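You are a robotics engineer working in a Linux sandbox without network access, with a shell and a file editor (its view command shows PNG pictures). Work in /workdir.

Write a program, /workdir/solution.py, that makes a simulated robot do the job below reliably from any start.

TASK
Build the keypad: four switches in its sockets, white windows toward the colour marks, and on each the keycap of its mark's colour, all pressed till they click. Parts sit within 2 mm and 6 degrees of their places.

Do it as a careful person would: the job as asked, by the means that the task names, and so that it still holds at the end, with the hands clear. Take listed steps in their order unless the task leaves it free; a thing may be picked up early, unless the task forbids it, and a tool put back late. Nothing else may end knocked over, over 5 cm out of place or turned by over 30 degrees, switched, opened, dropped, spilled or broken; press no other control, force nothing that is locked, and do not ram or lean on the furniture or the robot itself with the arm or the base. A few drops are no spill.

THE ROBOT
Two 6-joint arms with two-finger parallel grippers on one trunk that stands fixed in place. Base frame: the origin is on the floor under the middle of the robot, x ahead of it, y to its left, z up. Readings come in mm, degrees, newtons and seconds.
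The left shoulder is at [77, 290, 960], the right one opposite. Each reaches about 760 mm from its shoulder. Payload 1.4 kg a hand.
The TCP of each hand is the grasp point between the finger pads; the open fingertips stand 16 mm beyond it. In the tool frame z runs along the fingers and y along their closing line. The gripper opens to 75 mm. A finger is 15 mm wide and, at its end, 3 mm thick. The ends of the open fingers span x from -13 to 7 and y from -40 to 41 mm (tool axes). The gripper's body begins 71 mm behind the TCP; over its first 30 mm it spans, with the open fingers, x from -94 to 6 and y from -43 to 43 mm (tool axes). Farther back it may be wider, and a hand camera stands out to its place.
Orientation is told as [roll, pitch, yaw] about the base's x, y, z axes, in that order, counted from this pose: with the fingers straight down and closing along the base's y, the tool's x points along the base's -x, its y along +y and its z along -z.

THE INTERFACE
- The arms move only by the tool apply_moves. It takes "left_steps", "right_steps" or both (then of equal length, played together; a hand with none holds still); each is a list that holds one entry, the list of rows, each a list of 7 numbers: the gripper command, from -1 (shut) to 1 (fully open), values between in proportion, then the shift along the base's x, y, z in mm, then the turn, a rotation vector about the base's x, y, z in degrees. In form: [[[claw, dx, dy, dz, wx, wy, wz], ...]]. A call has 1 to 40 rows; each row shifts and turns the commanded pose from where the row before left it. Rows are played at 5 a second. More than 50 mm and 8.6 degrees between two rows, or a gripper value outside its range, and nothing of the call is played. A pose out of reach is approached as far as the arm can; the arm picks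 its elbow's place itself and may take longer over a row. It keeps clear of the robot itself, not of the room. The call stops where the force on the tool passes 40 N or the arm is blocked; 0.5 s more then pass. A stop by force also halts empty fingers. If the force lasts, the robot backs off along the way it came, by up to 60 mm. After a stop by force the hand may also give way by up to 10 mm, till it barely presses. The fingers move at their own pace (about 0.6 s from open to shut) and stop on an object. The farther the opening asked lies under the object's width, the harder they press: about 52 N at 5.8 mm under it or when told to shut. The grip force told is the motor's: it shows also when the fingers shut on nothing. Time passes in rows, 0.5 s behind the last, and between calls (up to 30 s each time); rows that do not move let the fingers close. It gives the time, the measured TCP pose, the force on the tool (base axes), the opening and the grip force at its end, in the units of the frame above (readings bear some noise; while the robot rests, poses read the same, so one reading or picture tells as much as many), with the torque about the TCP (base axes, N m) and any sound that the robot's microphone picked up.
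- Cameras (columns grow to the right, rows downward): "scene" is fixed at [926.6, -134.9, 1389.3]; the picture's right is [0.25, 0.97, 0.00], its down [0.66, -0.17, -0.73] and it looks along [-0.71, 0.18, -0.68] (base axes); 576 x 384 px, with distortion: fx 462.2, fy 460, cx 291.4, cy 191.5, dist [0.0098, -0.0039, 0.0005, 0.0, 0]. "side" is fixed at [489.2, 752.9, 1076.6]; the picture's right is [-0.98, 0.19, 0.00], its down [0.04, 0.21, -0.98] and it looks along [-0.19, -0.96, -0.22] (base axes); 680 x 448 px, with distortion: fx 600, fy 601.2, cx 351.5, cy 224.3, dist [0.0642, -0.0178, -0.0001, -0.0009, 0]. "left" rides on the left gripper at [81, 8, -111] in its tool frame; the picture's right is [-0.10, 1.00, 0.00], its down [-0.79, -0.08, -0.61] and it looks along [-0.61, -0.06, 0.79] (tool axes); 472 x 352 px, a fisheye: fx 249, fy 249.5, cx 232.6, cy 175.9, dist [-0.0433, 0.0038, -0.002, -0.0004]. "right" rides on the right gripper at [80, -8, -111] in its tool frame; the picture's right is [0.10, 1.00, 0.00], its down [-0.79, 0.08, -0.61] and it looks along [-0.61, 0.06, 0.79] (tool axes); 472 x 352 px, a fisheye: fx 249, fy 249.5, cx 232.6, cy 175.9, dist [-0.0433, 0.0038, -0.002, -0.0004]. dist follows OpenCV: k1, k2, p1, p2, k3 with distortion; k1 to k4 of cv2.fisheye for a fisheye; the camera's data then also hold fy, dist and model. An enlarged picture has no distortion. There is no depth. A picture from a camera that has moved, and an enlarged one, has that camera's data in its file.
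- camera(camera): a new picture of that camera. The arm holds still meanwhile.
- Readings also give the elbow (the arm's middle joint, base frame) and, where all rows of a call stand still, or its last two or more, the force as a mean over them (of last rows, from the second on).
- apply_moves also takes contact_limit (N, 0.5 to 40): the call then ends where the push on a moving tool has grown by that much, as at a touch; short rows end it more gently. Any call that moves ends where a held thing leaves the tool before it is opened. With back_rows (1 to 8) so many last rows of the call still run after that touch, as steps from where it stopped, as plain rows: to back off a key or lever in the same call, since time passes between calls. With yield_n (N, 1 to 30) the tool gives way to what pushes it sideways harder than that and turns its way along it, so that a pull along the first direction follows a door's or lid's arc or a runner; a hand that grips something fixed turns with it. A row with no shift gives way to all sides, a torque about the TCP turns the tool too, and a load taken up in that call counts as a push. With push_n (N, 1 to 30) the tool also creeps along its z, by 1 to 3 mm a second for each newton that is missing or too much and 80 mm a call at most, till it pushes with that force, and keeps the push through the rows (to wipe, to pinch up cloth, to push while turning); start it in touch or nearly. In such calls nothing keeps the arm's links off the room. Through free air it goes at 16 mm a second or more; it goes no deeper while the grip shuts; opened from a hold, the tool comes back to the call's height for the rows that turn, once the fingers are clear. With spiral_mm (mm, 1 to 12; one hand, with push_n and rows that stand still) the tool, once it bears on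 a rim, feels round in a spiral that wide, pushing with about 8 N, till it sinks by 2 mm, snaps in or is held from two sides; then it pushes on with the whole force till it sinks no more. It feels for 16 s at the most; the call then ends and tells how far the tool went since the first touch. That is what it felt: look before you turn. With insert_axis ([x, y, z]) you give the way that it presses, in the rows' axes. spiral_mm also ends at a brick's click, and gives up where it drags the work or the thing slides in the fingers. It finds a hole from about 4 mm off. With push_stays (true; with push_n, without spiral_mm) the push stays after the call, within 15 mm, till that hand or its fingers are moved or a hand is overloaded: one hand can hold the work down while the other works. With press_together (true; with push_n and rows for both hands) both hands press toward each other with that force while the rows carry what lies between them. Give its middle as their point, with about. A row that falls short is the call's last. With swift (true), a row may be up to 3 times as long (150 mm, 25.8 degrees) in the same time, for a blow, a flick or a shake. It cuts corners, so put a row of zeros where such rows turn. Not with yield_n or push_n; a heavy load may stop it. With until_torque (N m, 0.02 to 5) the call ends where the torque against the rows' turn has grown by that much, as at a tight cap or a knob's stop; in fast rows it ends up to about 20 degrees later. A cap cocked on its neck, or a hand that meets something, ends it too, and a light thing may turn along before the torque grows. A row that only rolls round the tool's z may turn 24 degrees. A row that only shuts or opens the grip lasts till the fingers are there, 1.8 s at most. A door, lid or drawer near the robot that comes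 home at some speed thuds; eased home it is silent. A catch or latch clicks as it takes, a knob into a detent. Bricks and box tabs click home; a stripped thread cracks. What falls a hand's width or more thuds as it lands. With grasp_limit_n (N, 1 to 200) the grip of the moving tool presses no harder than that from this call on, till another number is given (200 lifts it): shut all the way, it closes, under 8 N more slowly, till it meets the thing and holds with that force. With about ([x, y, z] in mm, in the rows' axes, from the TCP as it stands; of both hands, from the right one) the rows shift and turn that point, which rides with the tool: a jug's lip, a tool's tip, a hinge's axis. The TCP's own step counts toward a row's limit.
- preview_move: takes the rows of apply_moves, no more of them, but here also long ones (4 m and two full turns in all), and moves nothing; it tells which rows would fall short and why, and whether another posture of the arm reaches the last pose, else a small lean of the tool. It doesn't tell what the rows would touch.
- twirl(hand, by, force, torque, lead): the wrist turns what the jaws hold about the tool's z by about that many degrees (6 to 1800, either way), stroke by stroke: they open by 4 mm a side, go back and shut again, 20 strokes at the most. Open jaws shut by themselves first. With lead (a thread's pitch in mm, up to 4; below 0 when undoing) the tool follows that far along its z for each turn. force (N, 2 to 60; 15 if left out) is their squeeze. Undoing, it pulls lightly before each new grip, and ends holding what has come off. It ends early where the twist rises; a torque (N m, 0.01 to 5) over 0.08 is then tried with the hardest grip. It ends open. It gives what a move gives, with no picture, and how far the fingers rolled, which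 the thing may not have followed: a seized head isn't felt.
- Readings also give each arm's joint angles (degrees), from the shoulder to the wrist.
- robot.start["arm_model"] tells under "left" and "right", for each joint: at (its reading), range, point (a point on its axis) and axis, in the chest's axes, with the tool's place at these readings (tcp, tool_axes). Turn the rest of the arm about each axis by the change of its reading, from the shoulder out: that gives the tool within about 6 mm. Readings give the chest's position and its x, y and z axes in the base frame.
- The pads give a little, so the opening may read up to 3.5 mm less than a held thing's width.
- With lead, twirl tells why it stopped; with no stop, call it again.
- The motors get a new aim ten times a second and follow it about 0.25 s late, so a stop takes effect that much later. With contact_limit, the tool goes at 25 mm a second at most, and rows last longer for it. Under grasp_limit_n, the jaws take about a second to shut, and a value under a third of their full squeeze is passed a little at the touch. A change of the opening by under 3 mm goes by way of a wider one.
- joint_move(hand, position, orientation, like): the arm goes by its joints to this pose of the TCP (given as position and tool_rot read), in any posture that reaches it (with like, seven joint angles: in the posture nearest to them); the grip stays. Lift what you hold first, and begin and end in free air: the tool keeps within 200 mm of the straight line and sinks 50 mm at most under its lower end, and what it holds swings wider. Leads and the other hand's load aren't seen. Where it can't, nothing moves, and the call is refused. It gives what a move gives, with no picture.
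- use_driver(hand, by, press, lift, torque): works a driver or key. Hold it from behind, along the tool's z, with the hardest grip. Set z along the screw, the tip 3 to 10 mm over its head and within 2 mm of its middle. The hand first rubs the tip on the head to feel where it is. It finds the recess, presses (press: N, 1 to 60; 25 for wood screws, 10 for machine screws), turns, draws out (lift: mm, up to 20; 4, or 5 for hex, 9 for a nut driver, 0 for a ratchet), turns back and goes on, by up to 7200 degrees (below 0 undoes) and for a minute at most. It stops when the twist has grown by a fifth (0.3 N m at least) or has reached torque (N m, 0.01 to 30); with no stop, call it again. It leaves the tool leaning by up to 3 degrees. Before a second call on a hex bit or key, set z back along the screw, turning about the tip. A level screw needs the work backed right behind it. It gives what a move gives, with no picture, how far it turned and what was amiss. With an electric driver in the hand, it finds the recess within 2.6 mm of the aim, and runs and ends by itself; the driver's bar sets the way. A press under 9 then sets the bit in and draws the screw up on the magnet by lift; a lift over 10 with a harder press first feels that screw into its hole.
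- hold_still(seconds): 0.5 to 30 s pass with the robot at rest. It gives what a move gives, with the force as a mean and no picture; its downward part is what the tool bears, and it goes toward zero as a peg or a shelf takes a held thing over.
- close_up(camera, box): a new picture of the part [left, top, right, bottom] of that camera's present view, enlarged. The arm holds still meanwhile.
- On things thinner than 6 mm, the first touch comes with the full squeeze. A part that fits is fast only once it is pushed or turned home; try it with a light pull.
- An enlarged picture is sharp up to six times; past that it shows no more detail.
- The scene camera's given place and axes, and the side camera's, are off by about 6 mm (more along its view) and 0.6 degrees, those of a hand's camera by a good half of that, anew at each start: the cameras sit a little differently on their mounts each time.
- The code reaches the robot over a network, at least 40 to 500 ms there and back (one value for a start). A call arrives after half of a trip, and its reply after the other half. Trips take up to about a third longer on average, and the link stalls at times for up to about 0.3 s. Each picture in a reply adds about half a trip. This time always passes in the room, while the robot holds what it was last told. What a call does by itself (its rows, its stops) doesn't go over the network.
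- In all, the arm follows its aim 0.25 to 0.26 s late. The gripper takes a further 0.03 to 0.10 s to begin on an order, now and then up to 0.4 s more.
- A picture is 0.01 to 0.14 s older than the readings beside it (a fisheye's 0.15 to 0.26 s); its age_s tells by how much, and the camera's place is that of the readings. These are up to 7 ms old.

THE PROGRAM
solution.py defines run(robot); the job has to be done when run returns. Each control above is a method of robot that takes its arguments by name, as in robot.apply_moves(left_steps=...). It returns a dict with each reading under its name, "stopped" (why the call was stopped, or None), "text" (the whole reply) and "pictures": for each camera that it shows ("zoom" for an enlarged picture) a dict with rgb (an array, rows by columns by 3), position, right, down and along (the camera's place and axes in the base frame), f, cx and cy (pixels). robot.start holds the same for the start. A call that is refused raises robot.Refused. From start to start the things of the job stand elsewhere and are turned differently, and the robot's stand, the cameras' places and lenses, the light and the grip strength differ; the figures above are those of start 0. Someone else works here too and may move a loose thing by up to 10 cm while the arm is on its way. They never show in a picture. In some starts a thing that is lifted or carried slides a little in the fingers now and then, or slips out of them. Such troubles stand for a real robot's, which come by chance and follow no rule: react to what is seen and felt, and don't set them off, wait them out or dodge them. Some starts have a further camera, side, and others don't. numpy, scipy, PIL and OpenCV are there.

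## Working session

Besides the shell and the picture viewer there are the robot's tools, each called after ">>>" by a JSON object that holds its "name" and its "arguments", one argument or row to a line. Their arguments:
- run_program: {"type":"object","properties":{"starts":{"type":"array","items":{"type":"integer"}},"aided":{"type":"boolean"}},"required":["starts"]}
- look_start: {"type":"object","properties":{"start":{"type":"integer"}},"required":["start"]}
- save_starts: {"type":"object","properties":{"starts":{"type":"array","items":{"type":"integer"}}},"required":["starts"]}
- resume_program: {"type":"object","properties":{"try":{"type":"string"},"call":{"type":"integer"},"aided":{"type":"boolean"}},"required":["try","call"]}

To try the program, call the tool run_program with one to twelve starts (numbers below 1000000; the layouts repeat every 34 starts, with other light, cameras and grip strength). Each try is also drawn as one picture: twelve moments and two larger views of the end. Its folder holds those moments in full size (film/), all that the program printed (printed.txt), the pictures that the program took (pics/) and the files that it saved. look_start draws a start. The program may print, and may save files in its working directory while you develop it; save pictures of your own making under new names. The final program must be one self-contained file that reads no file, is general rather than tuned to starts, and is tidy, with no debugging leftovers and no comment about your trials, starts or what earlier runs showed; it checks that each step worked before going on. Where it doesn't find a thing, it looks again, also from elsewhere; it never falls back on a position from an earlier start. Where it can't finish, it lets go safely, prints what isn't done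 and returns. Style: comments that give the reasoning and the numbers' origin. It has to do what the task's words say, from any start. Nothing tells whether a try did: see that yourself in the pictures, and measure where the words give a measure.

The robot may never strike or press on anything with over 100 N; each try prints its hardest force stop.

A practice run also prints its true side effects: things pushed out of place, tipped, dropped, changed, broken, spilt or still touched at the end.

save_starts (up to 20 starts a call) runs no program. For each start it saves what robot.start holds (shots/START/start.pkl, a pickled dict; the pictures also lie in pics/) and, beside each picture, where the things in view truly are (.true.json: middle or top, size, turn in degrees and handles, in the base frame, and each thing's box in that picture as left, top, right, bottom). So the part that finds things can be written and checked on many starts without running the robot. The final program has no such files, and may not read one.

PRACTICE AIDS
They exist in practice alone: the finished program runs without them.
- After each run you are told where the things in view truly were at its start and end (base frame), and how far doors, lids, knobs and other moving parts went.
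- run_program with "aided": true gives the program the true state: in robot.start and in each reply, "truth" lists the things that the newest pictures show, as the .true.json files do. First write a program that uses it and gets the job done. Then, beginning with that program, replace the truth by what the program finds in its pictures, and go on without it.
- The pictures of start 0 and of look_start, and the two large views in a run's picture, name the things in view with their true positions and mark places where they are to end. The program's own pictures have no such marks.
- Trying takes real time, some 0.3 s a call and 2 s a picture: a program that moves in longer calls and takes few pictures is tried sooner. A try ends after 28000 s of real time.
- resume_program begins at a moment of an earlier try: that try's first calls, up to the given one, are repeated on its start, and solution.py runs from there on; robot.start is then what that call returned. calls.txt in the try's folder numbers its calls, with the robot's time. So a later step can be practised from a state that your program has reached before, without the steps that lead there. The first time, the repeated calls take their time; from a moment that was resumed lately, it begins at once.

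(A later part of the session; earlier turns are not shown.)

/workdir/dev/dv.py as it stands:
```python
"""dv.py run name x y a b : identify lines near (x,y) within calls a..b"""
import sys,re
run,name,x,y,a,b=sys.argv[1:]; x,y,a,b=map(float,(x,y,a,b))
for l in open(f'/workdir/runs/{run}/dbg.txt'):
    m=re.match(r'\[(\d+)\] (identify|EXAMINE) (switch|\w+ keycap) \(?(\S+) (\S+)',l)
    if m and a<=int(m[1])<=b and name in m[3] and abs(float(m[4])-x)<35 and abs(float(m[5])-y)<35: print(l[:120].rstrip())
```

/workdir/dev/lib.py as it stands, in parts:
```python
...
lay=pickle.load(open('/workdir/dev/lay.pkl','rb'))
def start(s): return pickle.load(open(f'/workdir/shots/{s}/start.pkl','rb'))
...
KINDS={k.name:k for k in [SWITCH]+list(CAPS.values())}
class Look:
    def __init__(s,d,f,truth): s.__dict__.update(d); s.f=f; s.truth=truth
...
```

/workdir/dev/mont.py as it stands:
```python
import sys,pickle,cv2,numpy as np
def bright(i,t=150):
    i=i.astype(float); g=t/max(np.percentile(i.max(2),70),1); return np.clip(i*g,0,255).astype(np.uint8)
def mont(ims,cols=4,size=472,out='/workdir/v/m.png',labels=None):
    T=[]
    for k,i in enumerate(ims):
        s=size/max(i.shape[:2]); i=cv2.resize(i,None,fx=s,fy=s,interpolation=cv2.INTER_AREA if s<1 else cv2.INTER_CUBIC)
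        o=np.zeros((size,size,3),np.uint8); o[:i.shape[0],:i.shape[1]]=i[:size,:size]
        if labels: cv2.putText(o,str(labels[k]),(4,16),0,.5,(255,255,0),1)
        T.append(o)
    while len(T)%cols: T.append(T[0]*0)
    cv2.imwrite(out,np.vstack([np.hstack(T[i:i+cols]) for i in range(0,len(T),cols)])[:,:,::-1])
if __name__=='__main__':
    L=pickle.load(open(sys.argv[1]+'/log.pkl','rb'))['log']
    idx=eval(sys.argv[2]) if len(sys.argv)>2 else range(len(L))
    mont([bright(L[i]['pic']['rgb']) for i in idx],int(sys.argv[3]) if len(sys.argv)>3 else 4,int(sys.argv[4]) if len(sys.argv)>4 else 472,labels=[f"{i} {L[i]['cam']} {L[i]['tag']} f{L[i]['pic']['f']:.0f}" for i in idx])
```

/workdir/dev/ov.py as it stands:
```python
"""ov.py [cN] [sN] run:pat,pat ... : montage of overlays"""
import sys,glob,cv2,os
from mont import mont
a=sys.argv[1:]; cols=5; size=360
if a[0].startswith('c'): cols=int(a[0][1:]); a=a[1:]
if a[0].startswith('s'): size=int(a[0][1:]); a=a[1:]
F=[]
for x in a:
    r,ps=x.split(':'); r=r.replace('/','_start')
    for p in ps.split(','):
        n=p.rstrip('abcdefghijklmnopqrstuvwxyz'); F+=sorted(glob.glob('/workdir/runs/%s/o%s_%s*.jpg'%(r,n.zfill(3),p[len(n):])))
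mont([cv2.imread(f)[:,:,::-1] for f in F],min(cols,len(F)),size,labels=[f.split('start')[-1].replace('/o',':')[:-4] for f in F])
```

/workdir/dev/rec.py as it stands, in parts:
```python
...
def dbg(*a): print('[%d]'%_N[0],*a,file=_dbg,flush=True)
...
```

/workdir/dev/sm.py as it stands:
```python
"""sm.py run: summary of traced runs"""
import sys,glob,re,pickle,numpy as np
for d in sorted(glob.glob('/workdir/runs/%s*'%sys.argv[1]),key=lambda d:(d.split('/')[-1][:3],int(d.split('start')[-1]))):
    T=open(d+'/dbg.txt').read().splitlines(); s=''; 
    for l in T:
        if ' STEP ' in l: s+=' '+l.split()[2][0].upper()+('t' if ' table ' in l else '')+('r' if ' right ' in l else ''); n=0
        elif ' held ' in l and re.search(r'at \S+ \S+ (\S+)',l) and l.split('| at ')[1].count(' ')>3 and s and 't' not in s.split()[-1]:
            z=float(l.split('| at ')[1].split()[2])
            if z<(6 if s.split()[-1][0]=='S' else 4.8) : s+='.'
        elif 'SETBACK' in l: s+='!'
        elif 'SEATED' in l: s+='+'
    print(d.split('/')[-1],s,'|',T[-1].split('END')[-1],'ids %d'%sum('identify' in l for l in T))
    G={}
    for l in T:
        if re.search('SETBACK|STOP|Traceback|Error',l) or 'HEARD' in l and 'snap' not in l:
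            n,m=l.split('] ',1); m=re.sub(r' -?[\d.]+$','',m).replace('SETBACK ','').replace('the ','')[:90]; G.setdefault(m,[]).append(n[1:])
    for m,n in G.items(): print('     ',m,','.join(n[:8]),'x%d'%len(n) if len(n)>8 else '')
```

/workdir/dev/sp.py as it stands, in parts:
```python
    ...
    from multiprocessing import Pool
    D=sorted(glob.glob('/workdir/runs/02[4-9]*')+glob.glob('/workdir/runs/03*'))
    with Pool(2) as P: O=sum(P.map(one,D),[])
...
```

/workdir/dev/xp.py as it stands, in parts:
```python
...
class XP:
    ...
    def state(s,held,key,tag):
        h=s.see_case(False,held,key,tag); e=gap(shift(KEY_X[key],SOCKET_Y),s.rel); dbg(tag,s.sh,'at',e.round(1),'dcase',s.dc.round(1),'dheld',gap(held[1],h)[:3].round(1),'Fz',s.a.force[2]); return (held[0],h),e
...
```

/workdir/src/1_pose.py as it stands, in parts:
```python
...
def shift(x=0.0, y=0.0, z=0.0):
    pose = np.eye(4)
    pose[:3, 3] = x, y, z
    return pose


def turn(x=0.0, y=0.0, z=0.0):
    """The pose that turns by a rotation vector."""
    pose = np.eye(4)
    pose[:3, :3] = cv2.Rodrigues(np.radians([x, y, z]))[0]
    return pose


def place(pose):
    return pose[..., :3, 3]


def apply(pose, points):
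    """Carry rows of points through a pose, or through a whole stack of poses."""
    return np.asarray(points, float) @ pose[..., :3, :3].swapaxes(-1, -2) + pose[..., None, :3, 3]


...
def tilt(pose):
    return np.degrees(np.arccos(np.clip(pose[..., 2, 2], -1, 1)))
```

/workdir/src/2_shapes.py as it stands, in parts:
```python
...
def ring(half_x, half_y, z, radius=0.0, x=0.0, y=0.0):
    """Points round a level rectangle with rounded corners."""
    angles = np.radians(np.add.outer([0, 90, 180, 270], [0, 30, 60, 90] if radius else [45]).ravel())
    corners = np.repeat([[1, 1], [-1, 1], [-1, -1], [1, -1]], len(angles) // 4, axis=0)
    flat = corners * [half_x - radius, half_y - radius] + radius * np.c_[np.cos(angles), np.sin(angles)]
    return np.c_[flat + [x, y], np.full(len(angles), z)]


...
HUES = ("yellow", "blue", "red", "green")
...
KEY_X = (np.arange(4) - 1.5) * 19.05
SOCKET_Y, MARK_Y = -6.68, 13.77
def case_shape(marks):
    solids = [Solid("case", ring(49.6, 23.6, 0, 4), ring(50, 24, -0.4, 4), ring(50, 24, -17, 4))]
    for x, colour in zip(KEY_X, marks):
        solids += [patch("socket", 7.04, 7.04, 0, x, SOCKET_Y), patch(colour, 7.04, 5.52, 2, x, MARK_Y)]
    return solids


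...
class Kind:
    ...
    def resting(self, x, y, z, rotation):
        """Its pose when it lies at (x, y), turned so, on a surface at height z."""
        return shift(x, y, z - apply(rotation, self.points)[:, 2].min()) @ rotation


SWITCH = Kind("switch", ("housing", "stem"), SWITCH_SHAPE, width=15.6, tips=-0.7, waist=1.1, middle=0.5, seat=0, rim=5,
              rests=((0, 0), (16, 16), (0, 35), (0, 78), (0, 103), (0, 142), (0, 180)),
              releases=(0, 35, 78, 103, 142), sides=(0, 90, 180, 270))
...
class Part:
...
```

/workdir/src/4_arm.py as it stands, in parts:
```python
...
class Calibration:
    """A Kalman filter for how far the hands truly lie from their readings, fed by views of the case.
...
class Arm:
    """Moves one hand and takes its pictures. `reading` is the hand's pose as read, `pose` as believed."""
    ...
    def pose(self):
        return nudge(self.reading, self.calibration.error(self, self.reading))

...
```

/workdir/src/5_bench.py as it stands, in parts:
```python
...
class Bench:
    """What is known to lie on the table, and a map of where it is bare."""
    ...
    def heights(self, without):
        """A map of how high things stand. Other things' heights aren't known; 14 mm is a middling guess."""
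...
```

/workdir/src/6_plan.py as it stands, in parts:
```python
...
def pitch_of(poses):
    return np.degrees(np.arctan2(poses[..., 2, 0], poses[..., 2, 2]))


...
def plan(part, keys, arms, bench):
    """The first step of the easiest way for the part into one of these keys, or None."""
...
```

>>> {"name": "run_program", "arguments": {
  "starts": [210,215,216,217,218,219,220,221],
  "aided": false
}}

```text
start 210: the program ran to its end; ended at 1530 s after 783 calls; force stops 0; side effects: none; picture: runs/031_start210/film.png
truly, at the start (base frame, mm): keypad case middle [508.0, -58.0, 759.0], turned -127.0 degrees; key switch middle [487.0, 199.0, 759.0], turned -45.0 degrees; key switch middle [393.0, 48.0, 759.0], turned 133.0 degrees; key switch middle [430.0, -12.0, 759.0], turned -82.0 degrees; key switch middle [467.0, 13.0, 759.0], turned 49.0 degrees; green keycap middle [340.0, 111.0, 755.0], turned -119.0 degrees; red keycap middle [438.0, 59.0, 755.0], turned 91.0 degrees; blue keycap middle [516.0, 115.0, 755.0], turned 3.0 degrees; yellow keycap middle [384.0, 132.0, 755.0], turned 101.0 degrees; switch holder middle [501.0, 69.0, 754.0], turned -45.0 degrees; red circuit board middle [484.0, 315.0, 753.0], turned -45.0 degrees; antistatic brush middle [546.0, 229.0, 758.0], turned -37.0 degrees; parts tray middle [648.0, 146.0, 758.0], turned -45.0 degrees; heat key middle [687.0, 214.0, 770.0], slid to -0.0 (shut 0.0, open 2.0)
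truly, at the end (base frame, mm): keypad case middle [510.0, -58.0, 759.0], turned -128.0 degrees; key switch middle [533.0, -40.0, 769.0], turned -128.0 degrees; key switch middle [510.0, -70.0, 769.0], turned -128.0 degrees; key switch middle [498.0, -85.0, 769.0], turned -128.0 degrees; key switch middle [521.0, -55.0, 769.0], turned -127.0 degrees; green keycap middle [533.0, -40.0, 779.0], turned -127.0 degrees; red keycap middle [521.0, -55.0, 779.0], turned 142.0 degrees; blue keycap middle [510.0, -70.0, 779.0], turned 53.0 degrees; yellow keycap middle [498.0, -85.0, 779.0], turned 142.0 degrees; red circuit board middle [484.0, 315.0, 753.0], turned -45.0 degrees; tweezer leg middle [240.0, 578.0, 755.0], turned to -0.0 degrees (shut 0.0, open 4.0); pair of tweezers middle [234.0, 589.0, 755.0], turned -89.0 degrees; antistatic brush middle [546.0, 229.0, 758.0], turned -37.0 degrees; test key middle [538.0, 504.0, 768.0], slid to -0.0 (shut 0.0, open 2.0); inner frame middle [273.0, 636.0, 757.0], turned -78.0 degrees; battery tester middle [539.0, 539.0, 759.0], turned -45.0 degrees
truly, parts that move: heat key slides from 0 (shut) to 2 (open) mm: -0 at the start, -0 to -0 on the way, -0 at the end; test key slides from 0 (shut) to 2 (open) mm: -0 at the start, -0 to -0 on the way, -0 at the end; tweezer leg turns from 0 (shut) to 4 (open) degrees: -0 at the start, -0 to -0 on the way, -0 at the end; top pedestal drawer slides from 0 (shut) to 455 (open) mm: 0 at the start, 0 to 0 on the way, 0 at the end
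Setback: the switch is not where it was
Not found: switch
Setback: no part that is wanted lies within reach
All four switches and keycaps are home.

start 215: the program ran to its end; ended at 615 s after 320 calls; force stops 0; side effects: none; picture: runs/031_start215/film.png
truly, at the start (base frame, mm): keypad case middle [489.0, -81.0, 759.0], turned -92.0 degrees; key switch middle [639.0, -30.0, 759.0], turned -22.0 degrees; key switch middle [603.0, -126.0, 759.0], turned -67.0 degrees; key switch middle [415.0, -24.0, 759.0], turned -21.0 degrees; key switch middle [521.0, 96.0, 759.0], turned -122.0 degrees; green keycap middle [600.0, -29.0, 755.0], turned 19.0 degrees; red keycap middle [483.0, 114.0, 755.0], turned 170.0 degrees; blue keycap middle [566.0, 115.0, 755.0], turned -70.0 degrees; yellow keycap middle [500.0, 37.0, 755.0], turned -98.0 degrees; switch holder middle [553.0, -55.0, 754.0], turned -90.0 degrees
truly, at the end (base frame, mm): keypad case middle [489.0, -81.0, 759.0], turned -92.0 degrees; key switch middle [496.0, -71.0, 769.0], turned -92.0 degrees; key switch middle [619.0, -165.0, 758.0], turned 111.0 degrees; key switch middle [495.0, -109.0, 769.0], turned -92.0 degrees; key switch middle [495.0, -90.0, 769.0], turned -92.0 degrees; green keycap middle [600.0, -29.0, 755.0], turned 19.0 degrees; red keycap middle [483.0, 114.0, 755.0], turned 170.0 degrees; blue keycap middle [566.0, 115.0, 755.0], turned -70.0 degrees; yellow keycap middle [500.0, 37.0, 755.0], turned -98.0 degrees; switch holder middle [553.0, -55.0, 754.0], turned -90.0 degrees
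truly, parts that move: test key slides from 0 (shut) to 2 (open) mm: -0 at the start, -0 to -0 on the way, -0 at the end; heat key slides from 0 (shut) to 2 (open) mm: -0 at the start, -0 to -0 on the way, -0 at the end; top pedestal drawer slides from 0 (shut) to 455 (open) mm: 0 at the start, 0 to 0 on the way, 0 at the end
Setback: the switch is not where it was
Setback: no part that is wanted lies within reach
Setback: no part that is wanted lies within reach
Setback: no part that is wanted lies within reach
Setback: no part that is wanted lies within reach
Not seated: switch, yellow keycap, blue keycap, red keycap, green keycap

start 216: the program ran to its end; ended at 769 s after 423 calls; force stops 0; side effects: none; picture: runs/031_start216/film.png
truly, at the start (base frame, mm): keypad case middle [305.0, 79.0, 759.0], turned 51.0 degrees; key switch middle [353.0, 202.0, 759.0], turned 25.0 degrees; key switch middle [487.0, 77.0, 759.0], turned -104.0 degrees; key switch middle [372.0, 150.0, 759.0], turned -176.0 degrees; key switch middle [461.0, -42.0, 759.0], turned 101.0 degrees; green keycap middle [470.0, 163.0, 755.0], turned 107.0 degrees; red keycap middle [296.0, 197.0, 755.0], turned 42.0 degrees; blue keycap middle [429.0, -4.0, 755.0], turned -32.0 degrees; yellow keycap middle [376.0, -27.0, 755.0], turned 14.0 degrees; red circuit board middle [414.0, 315.0, 753.0], turned -45.0 degrees; switch holder middle [430.0, 69.0, 754.0], turned -45.0 degrees; antistatic brush middle [475.0, 229.0, 758.0], turned -37.0 degrees; parts tray middle [578.0, 146.0, 758.0], turned -45.0 degrees; heat key middle [616.0, 214.0, 770.0], slid to -0.0 (shut 0.0, open 2.0); test key middle [467.0, 504.0, 768.0], slid to -0.0 (shut 0.0, open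 2.0); screen warmer middle [610.0, 327.0, 761.0], turned -45.0 degrees
truly, at the end (base frame, mm): keypad case middle [305.0, 79.0, 759.0], turned 50.0 degrees; key switch middle [306.0, 91.0, 769.0], turned 50.0 degrees; key switch middle [318.0, 105.0, 769.0], turned 50.0 degrees; key switch middle [293.0, 76.0, 769.0], turned 50.0 degrees; key switch middle [281.0, 61.0, 769.0], turned 50.0 degrees; green keycap middle [281.0, 61.0, 779.0], turned -129.0 degrees; red keycap middle [293.0, 76.0, 779.0], turned 140.0 degrees; blue keycap middle [306.0, 91.0, 779.0], turned -130.0 degrees; yellow keycap middle [318.0, 105.0, 779.0], turned -130.0 degrees; red circuit board middle [414.0, 315.0, 753.0], turned -45.0 degrees; antistatic brush middle [475.0, 229.0, 758.0], turned -37.0 degrees; test key middle [467.0, 504.0, 768.0], slid to -0.0 (shut 0.0, open 2.0); battery tester middle [468.0, 539.0, 759.0], turned -45.0 degrees; switch holder middle [430.0, 69.0, 754.0], turned -45.0 degrees; tweezer leg middle [169.0, 578.0, 755.0], turned to -0.0 degrees (shut 0.0, open 4.0); pair of tweezers middle [163.0, 589.0, 755.0], turned -89.0 degrees
truly, parts that move: heat key slides from 0 (shut) to 2 (open) mm: -0 at the start, -0 to -0 on the way, -0 at the end; test key slides from 0 (shut) to 2 (open) mm: -0 at the start, -0 to -0 on the way, -0 at the end; top pedestal drawer slides from 0 (shut) to 455 (open) mm: 0 at the start, 0 to 0 on the way, 0 at the end; tweezer leg turns from 0 (shut) to 4 (open) degrees: -0 at the start, -0 to -0 on the way, -0 at the end
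All four switches and keycaps are home.

start 217: the program ran to its end; ended at 794 s after 500 calls; force stops 0; side effects: none; picture: runs/031_start217/film.png
truly, at the start (base frame, mm): keypad case middle [486.0, 51.0, 759.0], turned -43.0 degrees; key switch middle [578.0, 7.0, 759.0], turned 103.0 degrees; key switch middle [378.0, 144.0, 759.0], turned -175.0 degrees; key switch middle [581.0, 206.0, 759.0], turned -60.0 degrees; key switch middle [544.0, -21.0, 759.0], turned 146.0 degrees; green keycap middle [486.0, 215.0, 755.0], turned -150.0 degrees; red keycap middle [432.0, 118.0, 755.0], turned -108.0 degrees; blue keycap middle [431.0, 25.0, 755.0], turned -42.0 degrees; yellow keycap middle [442.0, 181.0, 755.0], turned 21.0 degrees; switch holder middle [536.0, 105.0, 754.0], turned -45.0 degrees; red circuit board middle [520.0, 350.0, 753.0], turned -45.0 degrees; antistatic brush middle [581.0, 264.0, 758.0], turned -37.0 degrees
truly, at the end (base frame, mm): keypad case middle [487.0, 51.0, 759.0], turned -41.0 degrees; key switch middle [498.0, 50.0, 769.0], turned -40.0 degrees; key switch middle [469.0, 75.0, 769.0], turned -42.0 degrees; key switch middle [513.0, 38.0, 769.0], turned -41.0 degrees; key switch middle [484.0, 62.0, 769.0], turned -40.0 degrees; green keycap middle [469.0, 75.0, 779.0], turned -132.0 degrees; red keycap middle [484.0, 62.0, 779.0], turned -40.0 degrees; blue keycap middle [498.0, 50.0, 779.0], turned 49.0 degrees; yellow keycap middle [513.0, 38.0, 779.0], turned 50.0 degrees; red circuit board middle [520.0, 350.0, 753.0], turned -45.0 degrees; pair of tweezers middle [269.0, 625.0, 755.0], turned -89.0 degrees; tweezer leg middle [275.0, 613.0, 755.0], turned to -0.0 degrees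 (shut 0.0, open 4.0); antistatic brush middle [581.0, 264.0, 758.0], turned -37.0 degrees; switch holder middle [536.0, 105.0, 754.0], turned -45.0 degrees; inner frame middle [308.0, 672.0, 757.0], turned -78.0 degrees; battery tester middle [574.0, 574.0, 759.0], turned -45.0 degrees
truly, parts that move: heat key slides from 0 (shut) to 2 (open) mm: -0 at the start, -0 to -0 on the way, -0 at the end; top pedestal drawer slides from 0 (shut) to 455 (open) mm: 0 at the start, 0 to 0 on the way, 0 at the end; tweezer leg turns from 0 (shut) to 4 (open) degrees: -0 at the start, -0 to -0 on the way, -0 at the end
All four switches and keycaps are home.

start 218: the program ran to its end; ended at 909 s after 540 calls; force stops 0; side effects: none; picture: runs/031_start218/film.png
truly, at the start (base frame, mm): keypad case middle [449.0, 159.0, 759.0], turned 10.0 degrees; key switch middle [396.0, -78.0, 759.0], turned 132.0 degrees; key switch middle [393.0, -19.0, 759.0], turned 46.0 degrees; key switch middle [341.0, -5.0, 759.0], turned 69.0 degrees; key switch middle [508.0, -76.0, 759.0], turned 162.0 degrees; green keycap middle [373.0, -143.0, 755.0], turned 146.0 degrees; red keycap middle [546.0, 25.0, 755.0], turned 115.0 degrees; blue keycap middle [500.0, -10.0, 755.0], turned -113.0 degrees; yellow keycap middle [493.0, -153.0, 755.0], turned -9.0 degrees; switch holder middle [453.0, -55.0, 754.0], turned -90.0 degrees; parts tray middle [612.0, -105.0, 758.0], turned -90.0 degrees; antistatic brush middle [598.0, 26.0, 758.0], turned -82.0 degrees; red circuit board middle [615.0, 130.0, 753.0], turned -90.0 degrees; heat key middle [687.0, -84.0, 770.0], slid to -0.0 (shut 0.0, open 2.0)
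truly, at the end (base frame, mm): keypad case middle [450.0, 160.0, 759.0], turned 10.0 degrees; key switch middle [439.0, 165.0, 769.0], turned 10.0 degrees; key switch middle [477.0, 172.0, 769.0], turned 10.0 degrees; key switch middle [458.0, 168.0, 769.0], turned 10.0 degrees; key switch middle [421.0, 162.0, 769.0], turned 10.0 degrees; green keycap middle [421.0, 162.0, 779.0], turned -171.0 degrees; red keycap middle [439.0, 165.0, 779.0], turned -171.0 degrees; blue keycap middle [458.0, 168.0, 779.0], turned -81.0 degrees; yellow keycap middle [477.0, 172.0, 779.0], turned 9.0 degrees; switch holder middle [453.0, -55.0, 754.0], turned -90.0 degrees; pair of tweezers middle [632.0, 501.0, 755.0], turned -134.0 degrees; red circuit board middle [615.0, 130.0, 753.0], turned -90.0 degrees; tweezer leg middle [628.0, 488.0, 755.0], turned to -0.0 degrees (shut 0.0, open 4.0)
truly, parts that move: heat key slides from 0 (shut) to 2 (open) mm: -0 at the start, -0 to -0 on the way, -0 at the end; tweezer leg turns from 0 (shut) to 4 (open) degrees: -0 at the start, -0 to -0 on the way, -0 at the end; top pedestal drawer slides from 0 (shut) to 455 (open) mm: 0 at the start, 0 to 0 on the way, 0 at the end
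All four switches and keycaps are home.

start 219: the program ran to its end; ended at 1025 s after 557 calls; force stops 0; side effects: none; picture: runs/031_start219/film.png
truly, at the start (base frame, mm): keypad case middle [526.0, -92.0, 759.0], turned -47.0 degrees; key switch middle [426.0, 147.0, 759.0], turned -91.0 degrees; key switch middle [493.0, 94.0, 759.0], turned -36.0 degrees; key switch middle [555.0, 116.0, 759.0], turned -171.0 degrees; key switch middle [613.0, -98.0, 759.0], turned -60.0 degrees; green keycap middle [441.0, 99.0, 755.0], turned -123.0 degrees; red keycap middle [507.0, 133.0, 755.0], turned -142.0 degrees; blue keycap middle [647.0, 5.0, 755.0], turned -57.0 degrees; yellow keycap middle [424.0, -12.0, 755.0], turned -105.0 degrees; pair of tweezers middle [304.0, 519.0, 755.0], turned -89.0 degrees; tweezer leg middle [311.0, 507.0, 755.0], turned to -0.0 degrees (shut 0.0, open 4.0); swivel cap middle [304.0, 586.0, 758.0], turned to -0.0 degrees (shut 0.0, open 360.0); inner frame middle [343.0, 566.0, 757.0], turned -78.0 degrees; flex contact pad middle [263.0, 650.0, 783.0], turned to 1.5 degrees (shut 0.0, open 50.0); ribbon loop middle [229.0, 649.0, 781.0], turned to -0.0 degrees (shut 0.0, open 50.0); ribbon cable middle [210.0, 644.0, 777.0], turned to 0.1 degrees (shut 0.0, open 50.0)
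truly, at the end (base frame, mm): keypad case middle [527.0, -92.0, 759.0], turned -46.0 degrees; key switch middle [512.0, -66.0, 769.0], turned -46.0 degrees; key switch middle [525.0, -80.0, 769.0], turned -46.0 degrees; key switch middle [538.0, -94.0, 769.0], turned -46.0 degrees; key switch middle [552.0, -107.0, 769.0], turned -45.0 degrees; green keycap middle [512.0, -66.0, 779.0], turned 133.0 degrees; red keycap middle [525.0, -80.0, 779.0], turned -136.0 degrees; blue keycap middle [538.0, -94.0, 779.0], turned -138.0 degrees; yellow keycap middle [552.0, -107.0, 779.0], turned -137.0 degrees; pair of tweezers middle [304.0, 519.0, 755.0], turned -89.0 degrees; tweezer leg middle [311.0, 507.0, 755.0], turned to -0.0 degrees (shut 0.0, open 4.0); inner frame middle [343.0, 566.0, 757.0], turned -78.0 degrees; swivel cap middle [304.0, 586.0, 758.0], turned to -0.0 degrees (shut 0.0, open 360.0); red circuit board middle [555.0, 244.0, 753.0], turned -45.0 degrees; red screwdriver middle [320.0, 643.0, 757.0], turned -106.0 degrees; flex contact pad middle [263.0, 650.0, 783.0], turned to 1.5 degrees (shut 0.0, open 50.0)
truly, parts that move: tweezer leg turns from 0 (shut) to 4 (open) degrees: -0 at the start, -0 to -0 on the way, -0 at the end; swivel cap turns from 0 (shut) to 360 (open) degrees: -0 at the start, -0 to -0 on the way, -0 at the end; flex contact pad turns from 0 (shut) to 50 (open) degrees: 1.5 at the start, 1.5 to 1.5 on the way, 1.5 at the end; ribbon loop turns from 0 (shut) to 50 (open) degrees: -0 at the start, -0 to -0 on the way, -0 at the end; ribbon cable turns from 0 (shut) to 50 (open) degrees: 0.1 at the start, 0.1 to 0.1 on the way, 0.1 at the end; test key slides from 0 (shut) to 2 (open) mm: -0 at the start, -0 to -0 on the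 way, -0 at the end; heat key slides from 0 (shut) to 2 (open) mm: -0 at the start, -0 to -0 on the way, -0 at the end; top pedestal drawer slides from 0 (shut) to 455 (open) mm: 0 at the start, 0 to 0 on the way, 0 at the end
Setback: the fingers do not get round the blue keycap
All four switches and keycaps are home.

start 220: the program ran to its end; ended at 1055 s after 591 calls; force stops 0; side effects: none; picture: runs/031_start220/film.png
truly, at the start (base frame, mm): keypad case middle [479.0, -40.0, 759.0], turned 163.0 degrees; key switch middle [600.0, 30.0, 759.0], turned 142.0 degrees; key switch middle [392.0, 68.0, 759.0], turned -173.0 degrees; key switch middle [446.0, 52.0, 759.0], turned -169.0 degrees; key switch middle [600.0, -104.0, 759.0], turned 78.0 degrees; green keycap middle [586.0, 98.0, 755.0], turned -75.0 degrees; red keycap middle [450.0, 168.0, 755.0], turned -14.0 degrees; blue keycap middle [490.0, 119.0, 755.0], turned -163.0 degrees; yellow keycap middle [555.0, 155.0, 755.0], turned -16.0 degrees; red circuit board middle [555.0, 244.0, 753.0], turned -45.0 degrees; antistatic brush middle [617.0, 158.0, 758.0], turned -37.0 degrees; switch holder middle [571.0, -1.0, 754.0], turned -45.0 degrees; tweezer leg middle [311.0, 507.0, 755.0], turned to -0.0 degrees (shut 0.0, open 4.0); pair of tweezers middle [304.0, 518.0, 755.0], turned -89.0 degrees; test key middle [609.0, 433.0, 768.0], slid to -0.0 (shut 0.0, open 2.0); battery tester middle [610.0, 468.0, 759.0], turned -45.0 degrees
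truly, at the end (base frame, mm): keypad case middle [481.0, -41.0, 759.0], turned 163.0 degrees; key switch middle [470.0, -45.0, 769.0], turned 162.0 degrees; key switch middle [506.0, -56.0, 769.0], turned 163.0 degrees; key switch middle [451.0, -39.0, 769.0], turned 163.0 degrees; key switch middle [488.0, -50.0, 769.0], turned 163.0 degrees; green keycap middle [506.0, -56.0, 779.0], turned -106.0 degrees; red keycap middle [488.0, -50.0, 779.0], turned -17.0 degrees; blue keycap middle [470.0, -45.0, 779.0], turned 161.0 degrees; yellow keycap middle [451.0, -39.0, 779.0], turned -17.0 degrees; pair of tweezers middle [304.0, 518.0, 755.0], turned -89.0 degrees; tweezer leg middle [311.0, 507.0, 755.0], turned to -0.0 degrees (shut 0.0, open 4.0); inner frame middle [344.0, 566.0, 757.0], turned -78.0 degrees; swivel cap middle [304.0, 586.0, 758.0], turned to -0.0 degrees (shut 0.0, open 360.0); red circuit board middle [555.0, 244.0, 753.0], turned -45.0 degrees; red screwdriver middle [320.0, 643.0, 757.0], turned -106.0 degrees; flex contact pad middle [263.0, 650.0, 783.0], turned to 1.5 degrees (shut 0.0, open 50.0)
truly, parts that move: tweezer leg turns from 0 (shut) to 4 (open) degrees: -0 at the start, -0 to -0 on the way, -0 at the end; test key slides from 0 (shut) to 2 (open) mm: -0 at the start, -0 to -0 on the way, -0 at the end; heat key slides from 0 (shut) to 2 (open) mm: -0 at the start, -0 to -0 on the way, -0 at the end; swivel cap turns from 0 (shut) to 360 (open) degrees: -0 at the start, -0 to -0 on the way, -0 at the end; top pedestal drawer slides from 0 (shut) to 455 (open) mm: 0 at the start, 0 to 0 on the way, 0 at the end; flex contact pad turns from 0 (shut) to 50 (open) degrees: 1.5 at the start, 1.5 to 1.5 on the way, 1.5 at the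 end
Setback: the switch is not where it was
All four switches and keycaps are home.

start 221: the program ran to its end; ended at 853 s after 488 calls; force stops 0; side effects: none; picture: runs/031_start221/film.png
truly, at the start (base frame, mm): keypad case middle [575.0, 37.0, 759.0], turned 72.0 degrees; key switch middle [413.0, -27.0, 759.0], turned -50.0 degrees; key switch middle [509.0, -58.0, 759.0], turned -69.0 degrees; key switch middle [354.0, 8.0, 759.0], turned 34.0 degrees; key switch middle [464.0, 49.0, 759.0], turned -22.0 degrees; green keycap middle [434.0, 83.0, 755.0], turned 166.0 degrees; red keycap middle [320.0, -43.0, 755.0], turned 170.0 degrees; blue keycap middle [277.0, -63.0, 755.0], turned 22.0 degrees; yellow keycap middle [462.0, -107.0, 755.0], turned 55.0 degrees; switch holder middle [423.0, -76.0, 754.0], turned -135.0 degrees; parts tray middle [500.0, -224.0, 758.0], turned -135.0 degrees; heat key middle [568.0, -262.0, 770.0], slid to -0.0 (shut 0.0, open 2.0); antistatic brush middle [583.0, -122.0, 758.0], turned -127.0 degrees; screen warmer middle [681.0, -256.0, 761.0], turned -135.0 degrees; red circuit board middle [668.0, -60.0, 753.0], turned -135.0 degrees
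truly, at the end (base frame, mm): keypad case middle [577.0, 36.0, 759.0], turned 71.0 degrees; key switch middle [568.0, 29.0, 769.0], turned 71.0 degrees; key switch middle [580.0, 66.0, 769.0], turned 72.0 degrees; key switch middle [562.0, 11.0, 769.0], turned 71.0 degrees; key switch middle [574.0, 48.0, 769.0], turned 71.0 degrees; green keycap middle [562.0, 11.0, 779.0], turned -109.0 degrees; red keycap middle [568.0, 29.0, 779.0], turned 161.0 degrees; blue keycap middle [574.0, 48.0, 779.0], turned -19.0 degrees; yellow keycap middle [580.0, 66.0, 779.0], turned 161.0 degrees; parts tray middle [500.0, -224.0, 758.0], turned -135.0 degrees; heat key middle [568.0, -262.0, 770.0], slid to -0.0 (shut 0.0, open 2.0); switch holder middle [423.0, -76.0, 754.0], turned -135.0 degrees; antistatic brush middle [583.0, -122.0, 758.0], turned -127.0 degrees; screen warmer middle [681.0, -256.0, 761.0], turned -135.0 degrees
truly, parts that move: heat key slides from 0 (shut) to 2 (open) mm: -0 at the start, -0 to -0 on the way, -0 at the end; top pedestal drawer slides from 0 (shut) to 455 (open) mm: 0 at the start, 0 to 0 on the way, 0 at the end; tweezer leg turns from 0 (shut) to 4 (open) degrees: -0 at the start, -0 to -0 on the way, -0 at the end
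All four switches and keycaps are home.
```

```bash
cd /workdir/dev; python3 sm.py 031; python3 dv.py 031_start215 switch 619 -165 0 400 | head -8; grep "STEP\|SETB\|EXAM" ../runs/031_start210/dbg.txt | cut -c1-140 | head -14; grep -B3 "SETBACK the switch" ../runs/031_start220/dbg.txt | cut -c1-140;  grep "STEP\|EXAM" ../runs/031_start220/dbg.txt | cut -c1-140 | head -9
```

```text
031_start210  Sr.+ Sr.+ St! St Sr.+! St Sr..+ Rr.+ Yr.+ Gr.+ Br.+ |  [] cpu 440 real 1531 ids 163
      switch is not where it was 149 
      no part that is wanted lies within reach 473 
031_start215  Sr.+ Sr.+ Str! S..+!!!! |  ['switch', 'yellow keycap', 'blue keycap', 'red keycap', 'green keycap'] cpu 144 real 701 ids 53
      switch is not where it was 166 
      no part that is wanted lies within reach 231,260,289,318 
031_start216  S...+ S.+ S.+ Sr.+ R.+ G.+ Y.+ B.+ |  [] cpu 63 real 766 ids 18
031_start217  S.+ St S..+ Str S.+ Str S..+ G.+ R.+ Y.+ B.+ |  [] cpu 57 real 789 ids 10
031_start218  S..+ S..+ Str S.+ Str S.+ B.+ G.+ R.+ Ytr Y....+ |  [] cpu 83 real 871 ids 20
031_start219  S...+ S.+ St Sr..+ Str Sr.+ Gr.+ R.+ Yr..+ Br! Br.+ |  [] cpu 109 real 949 ids 28
      fingers do not get round blue keycap 444 
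031_start220  Sr! S....+ S.+ Str Sr.+ St St Sr.+ R.+ Y.+ B.+ G.+ |  [] cpu 161 real 1038 ids 47
      switch is not where it was 106 
031_start221  Sr.+ Sr..+ Sr.....+ Str Sr...+ Gr.+ Rr.+ Br.+ Yr..+ |  [] cpu 64 real 808 ids 15
[171] identify switch 626.0 -164.0 (625 -163 761.7 h-77 t102) 0.98 merit 1.43
[191] identify switch 625.0 -162.7 (625 -163 761.3 h-60 t103) 0.99 merit 1.37
[191] EXAMINE switch (625 -163 761.7 h-77 t102) (625 -163 761.3 h-60 t103)
[236] identify switch 628.0 -162.0 (625 -162 760.9 h-79 t102) 1.00 merit 1.46
[260] identify switch 625.0 -161.8 (625 -163 761.8 h-61 t103) 0.99 merit 1.38
[260] EXAMINE switch (625 -162 760.9 h-79 t102) (625 -163 761.8 h-61 t103)
[265] identify switch 628.0 -162.0 (624 -161 761.8 h-77 t102) 0.99 merit 1.44
[289] identify switch 624.4 -161.2 (625 -163 762.4 h-68 t102) 0.95 merit 1.44
[76] STEP switch (439 -15 757.0 h98 t1) right pitch 15>15 key0 (508 -89 769.8 h53 t0) cost 0.9 t67
[111] STEP switch (403 46 758.5 h-47 t0) right pitch 20>20 key1 (520 -74 770.6 h53 t0) cost 1.5 t203
[143] STEP switch (498 196 757.5 h135 t0) left pitch 0>0 table (400 80 761.0 h-15 t0) cost 7.8 t150
[149] SETBACK the switch is not where it was 0.01
[183] EXAMINE switch (443 139 754.8 h102 t33) False
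[215] EXAMINE switch (498 -95 776.0 h53 t0) (509 -90 771.7 h52 t1)
[411] STEP switch (477 12 757.6 h-131 t1) left pitch 16>15 table (440 -20 761.0 h-60 t0) cost 8.3 t868
[438] STEP switch (441 -20 760.5 h-60 t1) right pitch 21>20 key2 (532 -59 771.2 h53 t0) cost 1.8 t903
[473] SETBACK no part that is wanted lies within reach 0.92
[512] EXAMINE switch (443 140 754.0 h102 t33) (445 144 756.6 h103 t31)
[512] STEP switch (445 144 756.6 h103 t31) left pitch 26>-5 table (440 -20 760.4 h-60 t0) cost 9.4 t1088
[538] STEP switch (441 -19 760.9 h-60 t0) right pitch 25>25 key3 (542 -41 770.1 h53 t0) cost 2.5 t1016
[577] STEP red keycap (447 56 746.9 h90 t0) right pitch 20>20 key2 (531 -57 776.6 h143 t0) cost 6.0 t1204
[611] STEP yellow keycap (394 131 745.5 h10 t1) right pitch 24>25 key0 (508 -88 776.2 h53 t0) cost 8.6 t1258
[102] identify switch 594.0 -108.0 (598 -106 756.0 h-102 t0) 0.85 merit 1.58
[102] STEP switch (391 66 757.7 h7 t1) right pitch 10>10 key0 (450 -41 769.3 h-17 t0) cost 0.7 t219
[106] identify switch 391.2 65.5 False 0.00 merit 0.00
[106] SETBACK the switch is not where it was 0.00
[102] STEP switch (391 66 757.7 h7 t1) right pitch 10>10 key0 (450 -41 769.3 h-17 t0) cost 0.7 t219
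[138] EXAMINE switch (420 158 758.4 h14 t102) (423 160 758.5 h14 t102)
[138] STEP switch (445 49 757.6 h11 t1) left pitch 20>20 key0 (450 -41 769.3 h-17 t0) cost 1.6 t308
[181] STEP switch (597 30 757.8 h-38 t0) left pitch 35>35 key1 (469 -44 767.3 h-17 t0) cost 4.9 t379
[221] STEP switch (598 -106 751.6 h-102 t0) right pitch 30>30 table (460 20 755.3 h15 t0) cost 9.2 t238
[248] STEP switch (461 20 755.7 h15 t1) right pitch 15>15 key2 (487 -49 765.2 h-17 t0) cost 1.0 t491
[281] STEP switch (423 160 754.7 h14 t102) left pitch -17>50 table (440 100 755.2 h90 t35) cost 19.2 t450
[309] STEP switch (443 97 756.0 h90 t32) left pitch -2>30 table (460 40 756.0 h-0 t0) cost 8.6 t595
[339] STEP switch (461 38 757.5 h0 t1) right pitch 20>20 key3 (506 -57 765.6 h-17 t0) cost 1.6 t552
```

```bash
cd /workdir/dev; cat > tp2.py <<'E'
from lib import *
import collections
def setup(s):
    S=start(s); cal=Calibration(); cal.state[:42]=0
    arms=[Arm.__new__(Arm),Arm.__new__(Arm)]
    for a,n in zip(arms,('left','right')): a.__init__(type('R',(),{'start':S}),n,cal,[])
    b=Bench(cal); b.bare[:]=True; b.marks=list(HUES); b.case_solids=case_shape(HUES); sw=[]
    for t in lay[s]:
        if 'yaw' not in t: continue
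        M=shift(*t['centre'][:2],750)@turn(z=t['yaw']+180)
        if t['name']=='keypad case': b.case=shift(z=18)@M; b.footholds+=list(apply(b.case,ring(45,20,0))[:,:2])
        elif t['name']=='key switch': sw.append(place(M)[:2]); b.footholds.append(place(M)[:2])
        elif 'keycap' in t['name']: b.loose.append(Part(KINDS[t['name']],M)); b.footholds.append(place(M)[:2])
        else:
            l=(b.grid-place(M)[:2])@M[:2,:2]; m=(abs(l)<np.array(t['size'][:2])/2).all(-1); b.bare[m]=False; b.clutter[m]=True
    return arms,b,sw
def one(s):
    g=np.random.default_rng(s); arms,b,sw=setup(s); out=[]; caps=list(b.loose); F=list(b.footholds)
    for q in sw*2:
        b.loose=list(caps); H=b.heights(None)
        while 1:
            a=g.uniform(0,6.283); xy=q+g.uniform(40,100)*np.array([np.cos(a),np.sin(a)])
            if not H[norm(b.grid-xy,axis=-1)<18].any() and xy[0]>215: break
        t=g.choice([31,77,103,142],p=[.25,.3,.3,.15]); yaw=g.uniform(0,360)
        p=Part(SWITCH,SWITCH.resting(*xy,750,turn(z=yaw)@turn(y=t)@turn(z=90*g.integers(4)))); b.loose.append(p); b.footholds=F+[xy]
        x=g.choice(KEY_X); b.seated=[Part(SWITCH,shift(k,SOCKET_Y,0)) for k in KEY_X if k!=x]; o=[]; first=p.pose
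        for _ in range(7):
            st=plan(p,[x],arms,b)
            if st is None: o.append('FAIL'); break
            h=p.pose@st.grasp
            o.append('%s%.0f/%.0f>t%.0f(%.0f)'%(st.arm.name[0],pitch_of(h),np.degrees(np.arcsin(h[2,1])),tilt(st.target),st.cost))
            if st.seat is not None: break
            p.pose=st.target
        else: o.append('FAIL')
        reach=min(norm(xy-a.joints.foot[:2]) for a in arms)
        out.append((s,xy,t,yaw,reach,o,first))
    return out
if __name__=='__main__':
    from multiprocessing import Pool
    with Pool(2) as P: O=sum(P.map(one,range(34)),[])
    pickle.dump(O,open('tp2.pkl','wb'))
    F=[o for o in O if o[5][-1]=='FAIL']; print(len(O),'fail',len(F),collections.Counter(len(o[5]) for o in O if o[5][-1]!='FAIL'))
    for o in F[:int(sys.argv[1])]: print(o[0],o[1].round(),o[2],'yaw %.0f reach %.0f'%(o[3],o[4]),*o[5])
E
time python3 tp2.py 60
```

```text
272 fail 4 Counter({2: 135, 3: 104, 1: 17, 4: 12})
2 [692.   1.] 103 yaw 232 reach 699 FAIL
11 [687.  21.] 103 yaw 10 reach 687 FAIL
13 [638. -62.] 103 yaw 94 reach 626 FAIL
16 [674.  69.] 103 yaw 289 reach 657 FAIL
real	0m57.110s
user	1m30.881s
sys	0m5.262s
```

```bash
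cd /workdir/dev; python3 dv.py 031_start210 switch 444 141 149 515; python3 ov.py c4 s330 031/210:154id,183id,512id 031/215:171id,191id
```

```text
[156] identify switch 444.0 148.0 (444 143 755.0 h102 t29) 0.97 merit 1.27
[171] identify switch 442.0 148.0 (445 143 756.1 h103 t32) 0.94 merit 1.08
[178] identify switch 438.0 146.0 (443 139 754.8 h102 t33) 0.96 merit 1.33
[183] identify switch 442.9 139.5 (445 144 757.0 h103 t32) 0.98 merit 1.03
[183] EXAMINE switch (443 139 754.8 h102 t33) False
[188] identify switch 446.0 150.0 (445 146 753.7 h104 t32) 1.00 merit 1.21
[220] identify switch 448.0 132.0 (447 139 758.7 h105 t32) 0.87 merit 1.14
[229] identify switch 446.0 146.0 (444 146 756.5 h104 t29) 0.99 merit 1.31
[252] identify switch 436.0 148.0 (441 143 753.8 h102 t33) 0.98 merit 1.27
[267] identify switch 448.0 132.0 (445 140 759.7 h15 t32) 0.86 merit 1.02
[306] identify switch 444.0 142.0 (443 142 759.1 h104 t31) 0.98 merit 1.26
[320] identify switch 446.0 146.0 False 0.00 merit 0.00
[334] identify switch 444.0 132.0 (444 140 758.5 h104 t32) 0.88 merit 1.26
[359] identify switch 442.0 148.0 (442 143 756.3 h103 t31) 0.95 merit 1.51
[369] identify switch 442.0 148.0 (443 141 754.9 h103 t28) 0.84 merit 1.25
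[379] identify switch 438.0 146.0 (441 140 756.2 h103 t32) 0.93 merit 1.47
[386] identify switch 446.0 152.0 (444 147 756.5 h105 t32) 0.99 merit 1.56
[482] identify switch 444.0 148.0 (444 144 754.5 h102 t29) 0.97 merit 1.29
[499] identify switch 444.0 148.0 (445 143 755.2 h103 t32) 0.96 merit 1.09
[506] identify switch 440.0 146.0 (443 140 754.0 h102 t33) 0.95 merit 1.34
[512] identify switch 443.0 139.9 (445 144 756.6 h103 t31) 0.95 merit 1.00
[512] EXAMINE switch (443 140 754.0 h102 t33) (445 144 756.6 h103 t31)
```

View /workdir/v/m.png

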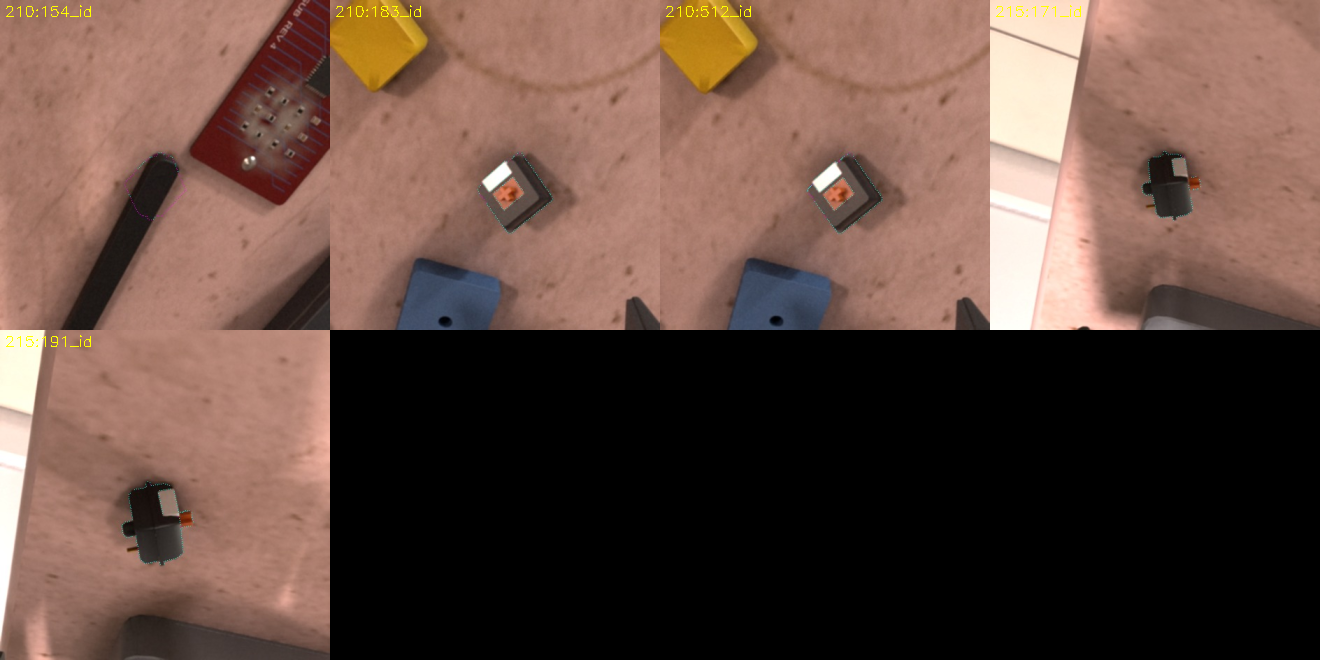

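```bash
cd /workdir/dev; grep -h "fingers shut to" ../runs/0[123]*/dbg.txt | cut -c1-80 | head; cat > t.py <<'E'
from lib import *
import re
D=[];T=[]
for d in sorted(glob.glob('/workdir/runs/029*')+glob.glob('/workdir/runs/03*')):
    s=int(d.split('start')[1]); txt=open(d+'/dbg.txt').read().splitlines()
    steps=[(m[1],float(m[2]),float(m[3])) for l in txt for m in [re.search(r'STEP (switch|\w+ keycap) \((\S+) (\S+)',l)] if m]
    steps+=[(t['name'].replace('key switch','switch'),*t['centre'][:2]) for t in lay[s%34] if 'centre' in t]
    if s==215: steps.append(('switch',625,-163))
    if s==201: steps.append(('switch',482,159))
    for i,l in enumerate(txt):
        m=re.search(r'identify (switch|\w+ keycap) \S+ \S+ \((\S+) (\S+) (\S+) h\S+ t(\d+)\) (\S+) merit (\S+)',l)
        if m:
            xy=np.array([float(m[2]),float(m[3])]); real=any(k==m[1] and norm(xy-[x,y])<35 for k,x,y in steps); ex='EXAMINE' in txt[min(i+1,len(txt)-1)]
            (T if real else D).append((float(m[7]),float(m[6]),ex,os.path.basename(d),l[:90]))
D.sort(reverse=True); T.sort()
print(len(D),len(T)); [print('decoy',*x[2:]) for x in D[:14]]; [print('true examined',*x[3:]) for x in T if x[2]][:0]
print(np.percentile([x[0] for x in T],[1,5,10,25,50]))
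E
python3 t.py
```

```text
54 286
decoy False 031_start210 [407] identify switch 494.9 -96.8 (498 -92 773.7 h55 t0) 0.97 merit 1.45
decoy True 031_start210 [215] identify switch 498.4 -95.0 (509 -90 771.7 h52 t1) 0.94 merit 1.27
decoy False 031_start210 [209] identify switch 494.6 -99.8 (498 -95 776.0 h53 t0) 0.62 merit 1.11
decoy False 030_start212 [154] identify switch 560.0 248.0 (558 254 755.8 h-133 t104) 0.71 merit 1.01
decoy False 029_start200 [58] identify red keycap 512.0 178.0 (516 188 747.2 h47 t0) 0.70 merit 0.82
decoy False 029_start202 [50] identify red keycap 498.0 298.0 (497 300 758.7 h-40 t100) 0.79 merit 0.80
decoy False 029_start205 [65] identify switch 474.0 324.0 (480 326 759.3 h132 t178) 0.75 merit 0.78
decoy False 029_start200 [52] identify blue keycap 500.0 2.0 (495 5 739.2 h46 t0) 0.60 merit 0.73
decoy False 029_start200 [91] identify red keycap 520.0 226.0 (519 230 754.1 h28 t98) 0.71 merit 0.71
decoy False 029_start206 [55] identify switch 472.0 328.0 (475 327 759.6 h-134 t0) 0.60 merit 0.70
decoy False 029_start200 [88] identify red keycap 520.0 186.0 (521 185 761.2 h8 t95) 0.70 merit 0.69
decoy False 029_start200 [69] identify red keycap 480.0 222.0 (480 220 758.3 h-76 t96) 0.69 merit 0.68
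decoy False 031_start216 [53] identify red keycap 400.0 288.0 (403 295 744.3 h45 t0) 0.59 merit 0.67
decoy False 029_start200 [89] identify red keycap 492.0 220.0 (490 222 759.6 h-79 t97) 0.83 merit 0.66
true examined 031_start210 [512] identify switch 443.0 139.9 (445 144 756.6 h103 t31) 0.95 merit 1.00
true examined 031_start210 [183] identify switch 442.9 139.5 (445 144 757.0 h103 t32) 0.98 merit 1.03
true examined 031_start215 [318] identify switch 624.5 -161.1 (626 -164 761.9 h-67 t103) 0.79 merit 1.12
true examined 030_start209 [88] identify switch 575.9 -13.4 (577 -17 756.4 h-79 t100) 0.90 merit 1.19
true examined 029_start206 [91] identify switch 435.6 144.1 (435 142 758.2 h110 t143) 0.90 merit 1.26
true examined 030_start213 [188] identify switch 416.7 -89.6 (415 -88 755.6 h142 t77) 0.90 merit 1.35
true examined 031_start220 [138] identify switch 420.1 158.2 (423 160 758.5 h14 t102) 0.90 merit 1.37
true examined 031_start215 [191] identify switch 625.0 -162.7 (625 -163 761.3 h-60 t103) 0.99 merit 1.37
true examined 031_start215 [260] identify switch 625.0 -161.8 (625 -163 761.8 h-61 t103) 0.99 merit 1.38
true examined 029_start204 [115] identify switch 316.4 -11.6 (316 -9 759.5 h114 t75) 0.96 merit 1.40
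true examined 031_start215 [289] identify switch 624.4 -161.2 (625 -163 762.4 h-68 t102) 0.95 merit 1.44
true examined 029_start200 [98] identify switch 448.5 -93.7 (451 -88 751.1 h140 t2) 0.83 merit 1.45
true examined 030_start212 [228] identify switch 222.6 133.1 (221 140 756.5 h-92 t1) 0.87 merit 1.66
true examined 031_start221 [69] identify blue keycap 266.5 -59.1 (269 -67 747.6 h22 t1) 0.98 merit 1.68
[0.99 1.17 1.28 1.49 1.67]
```

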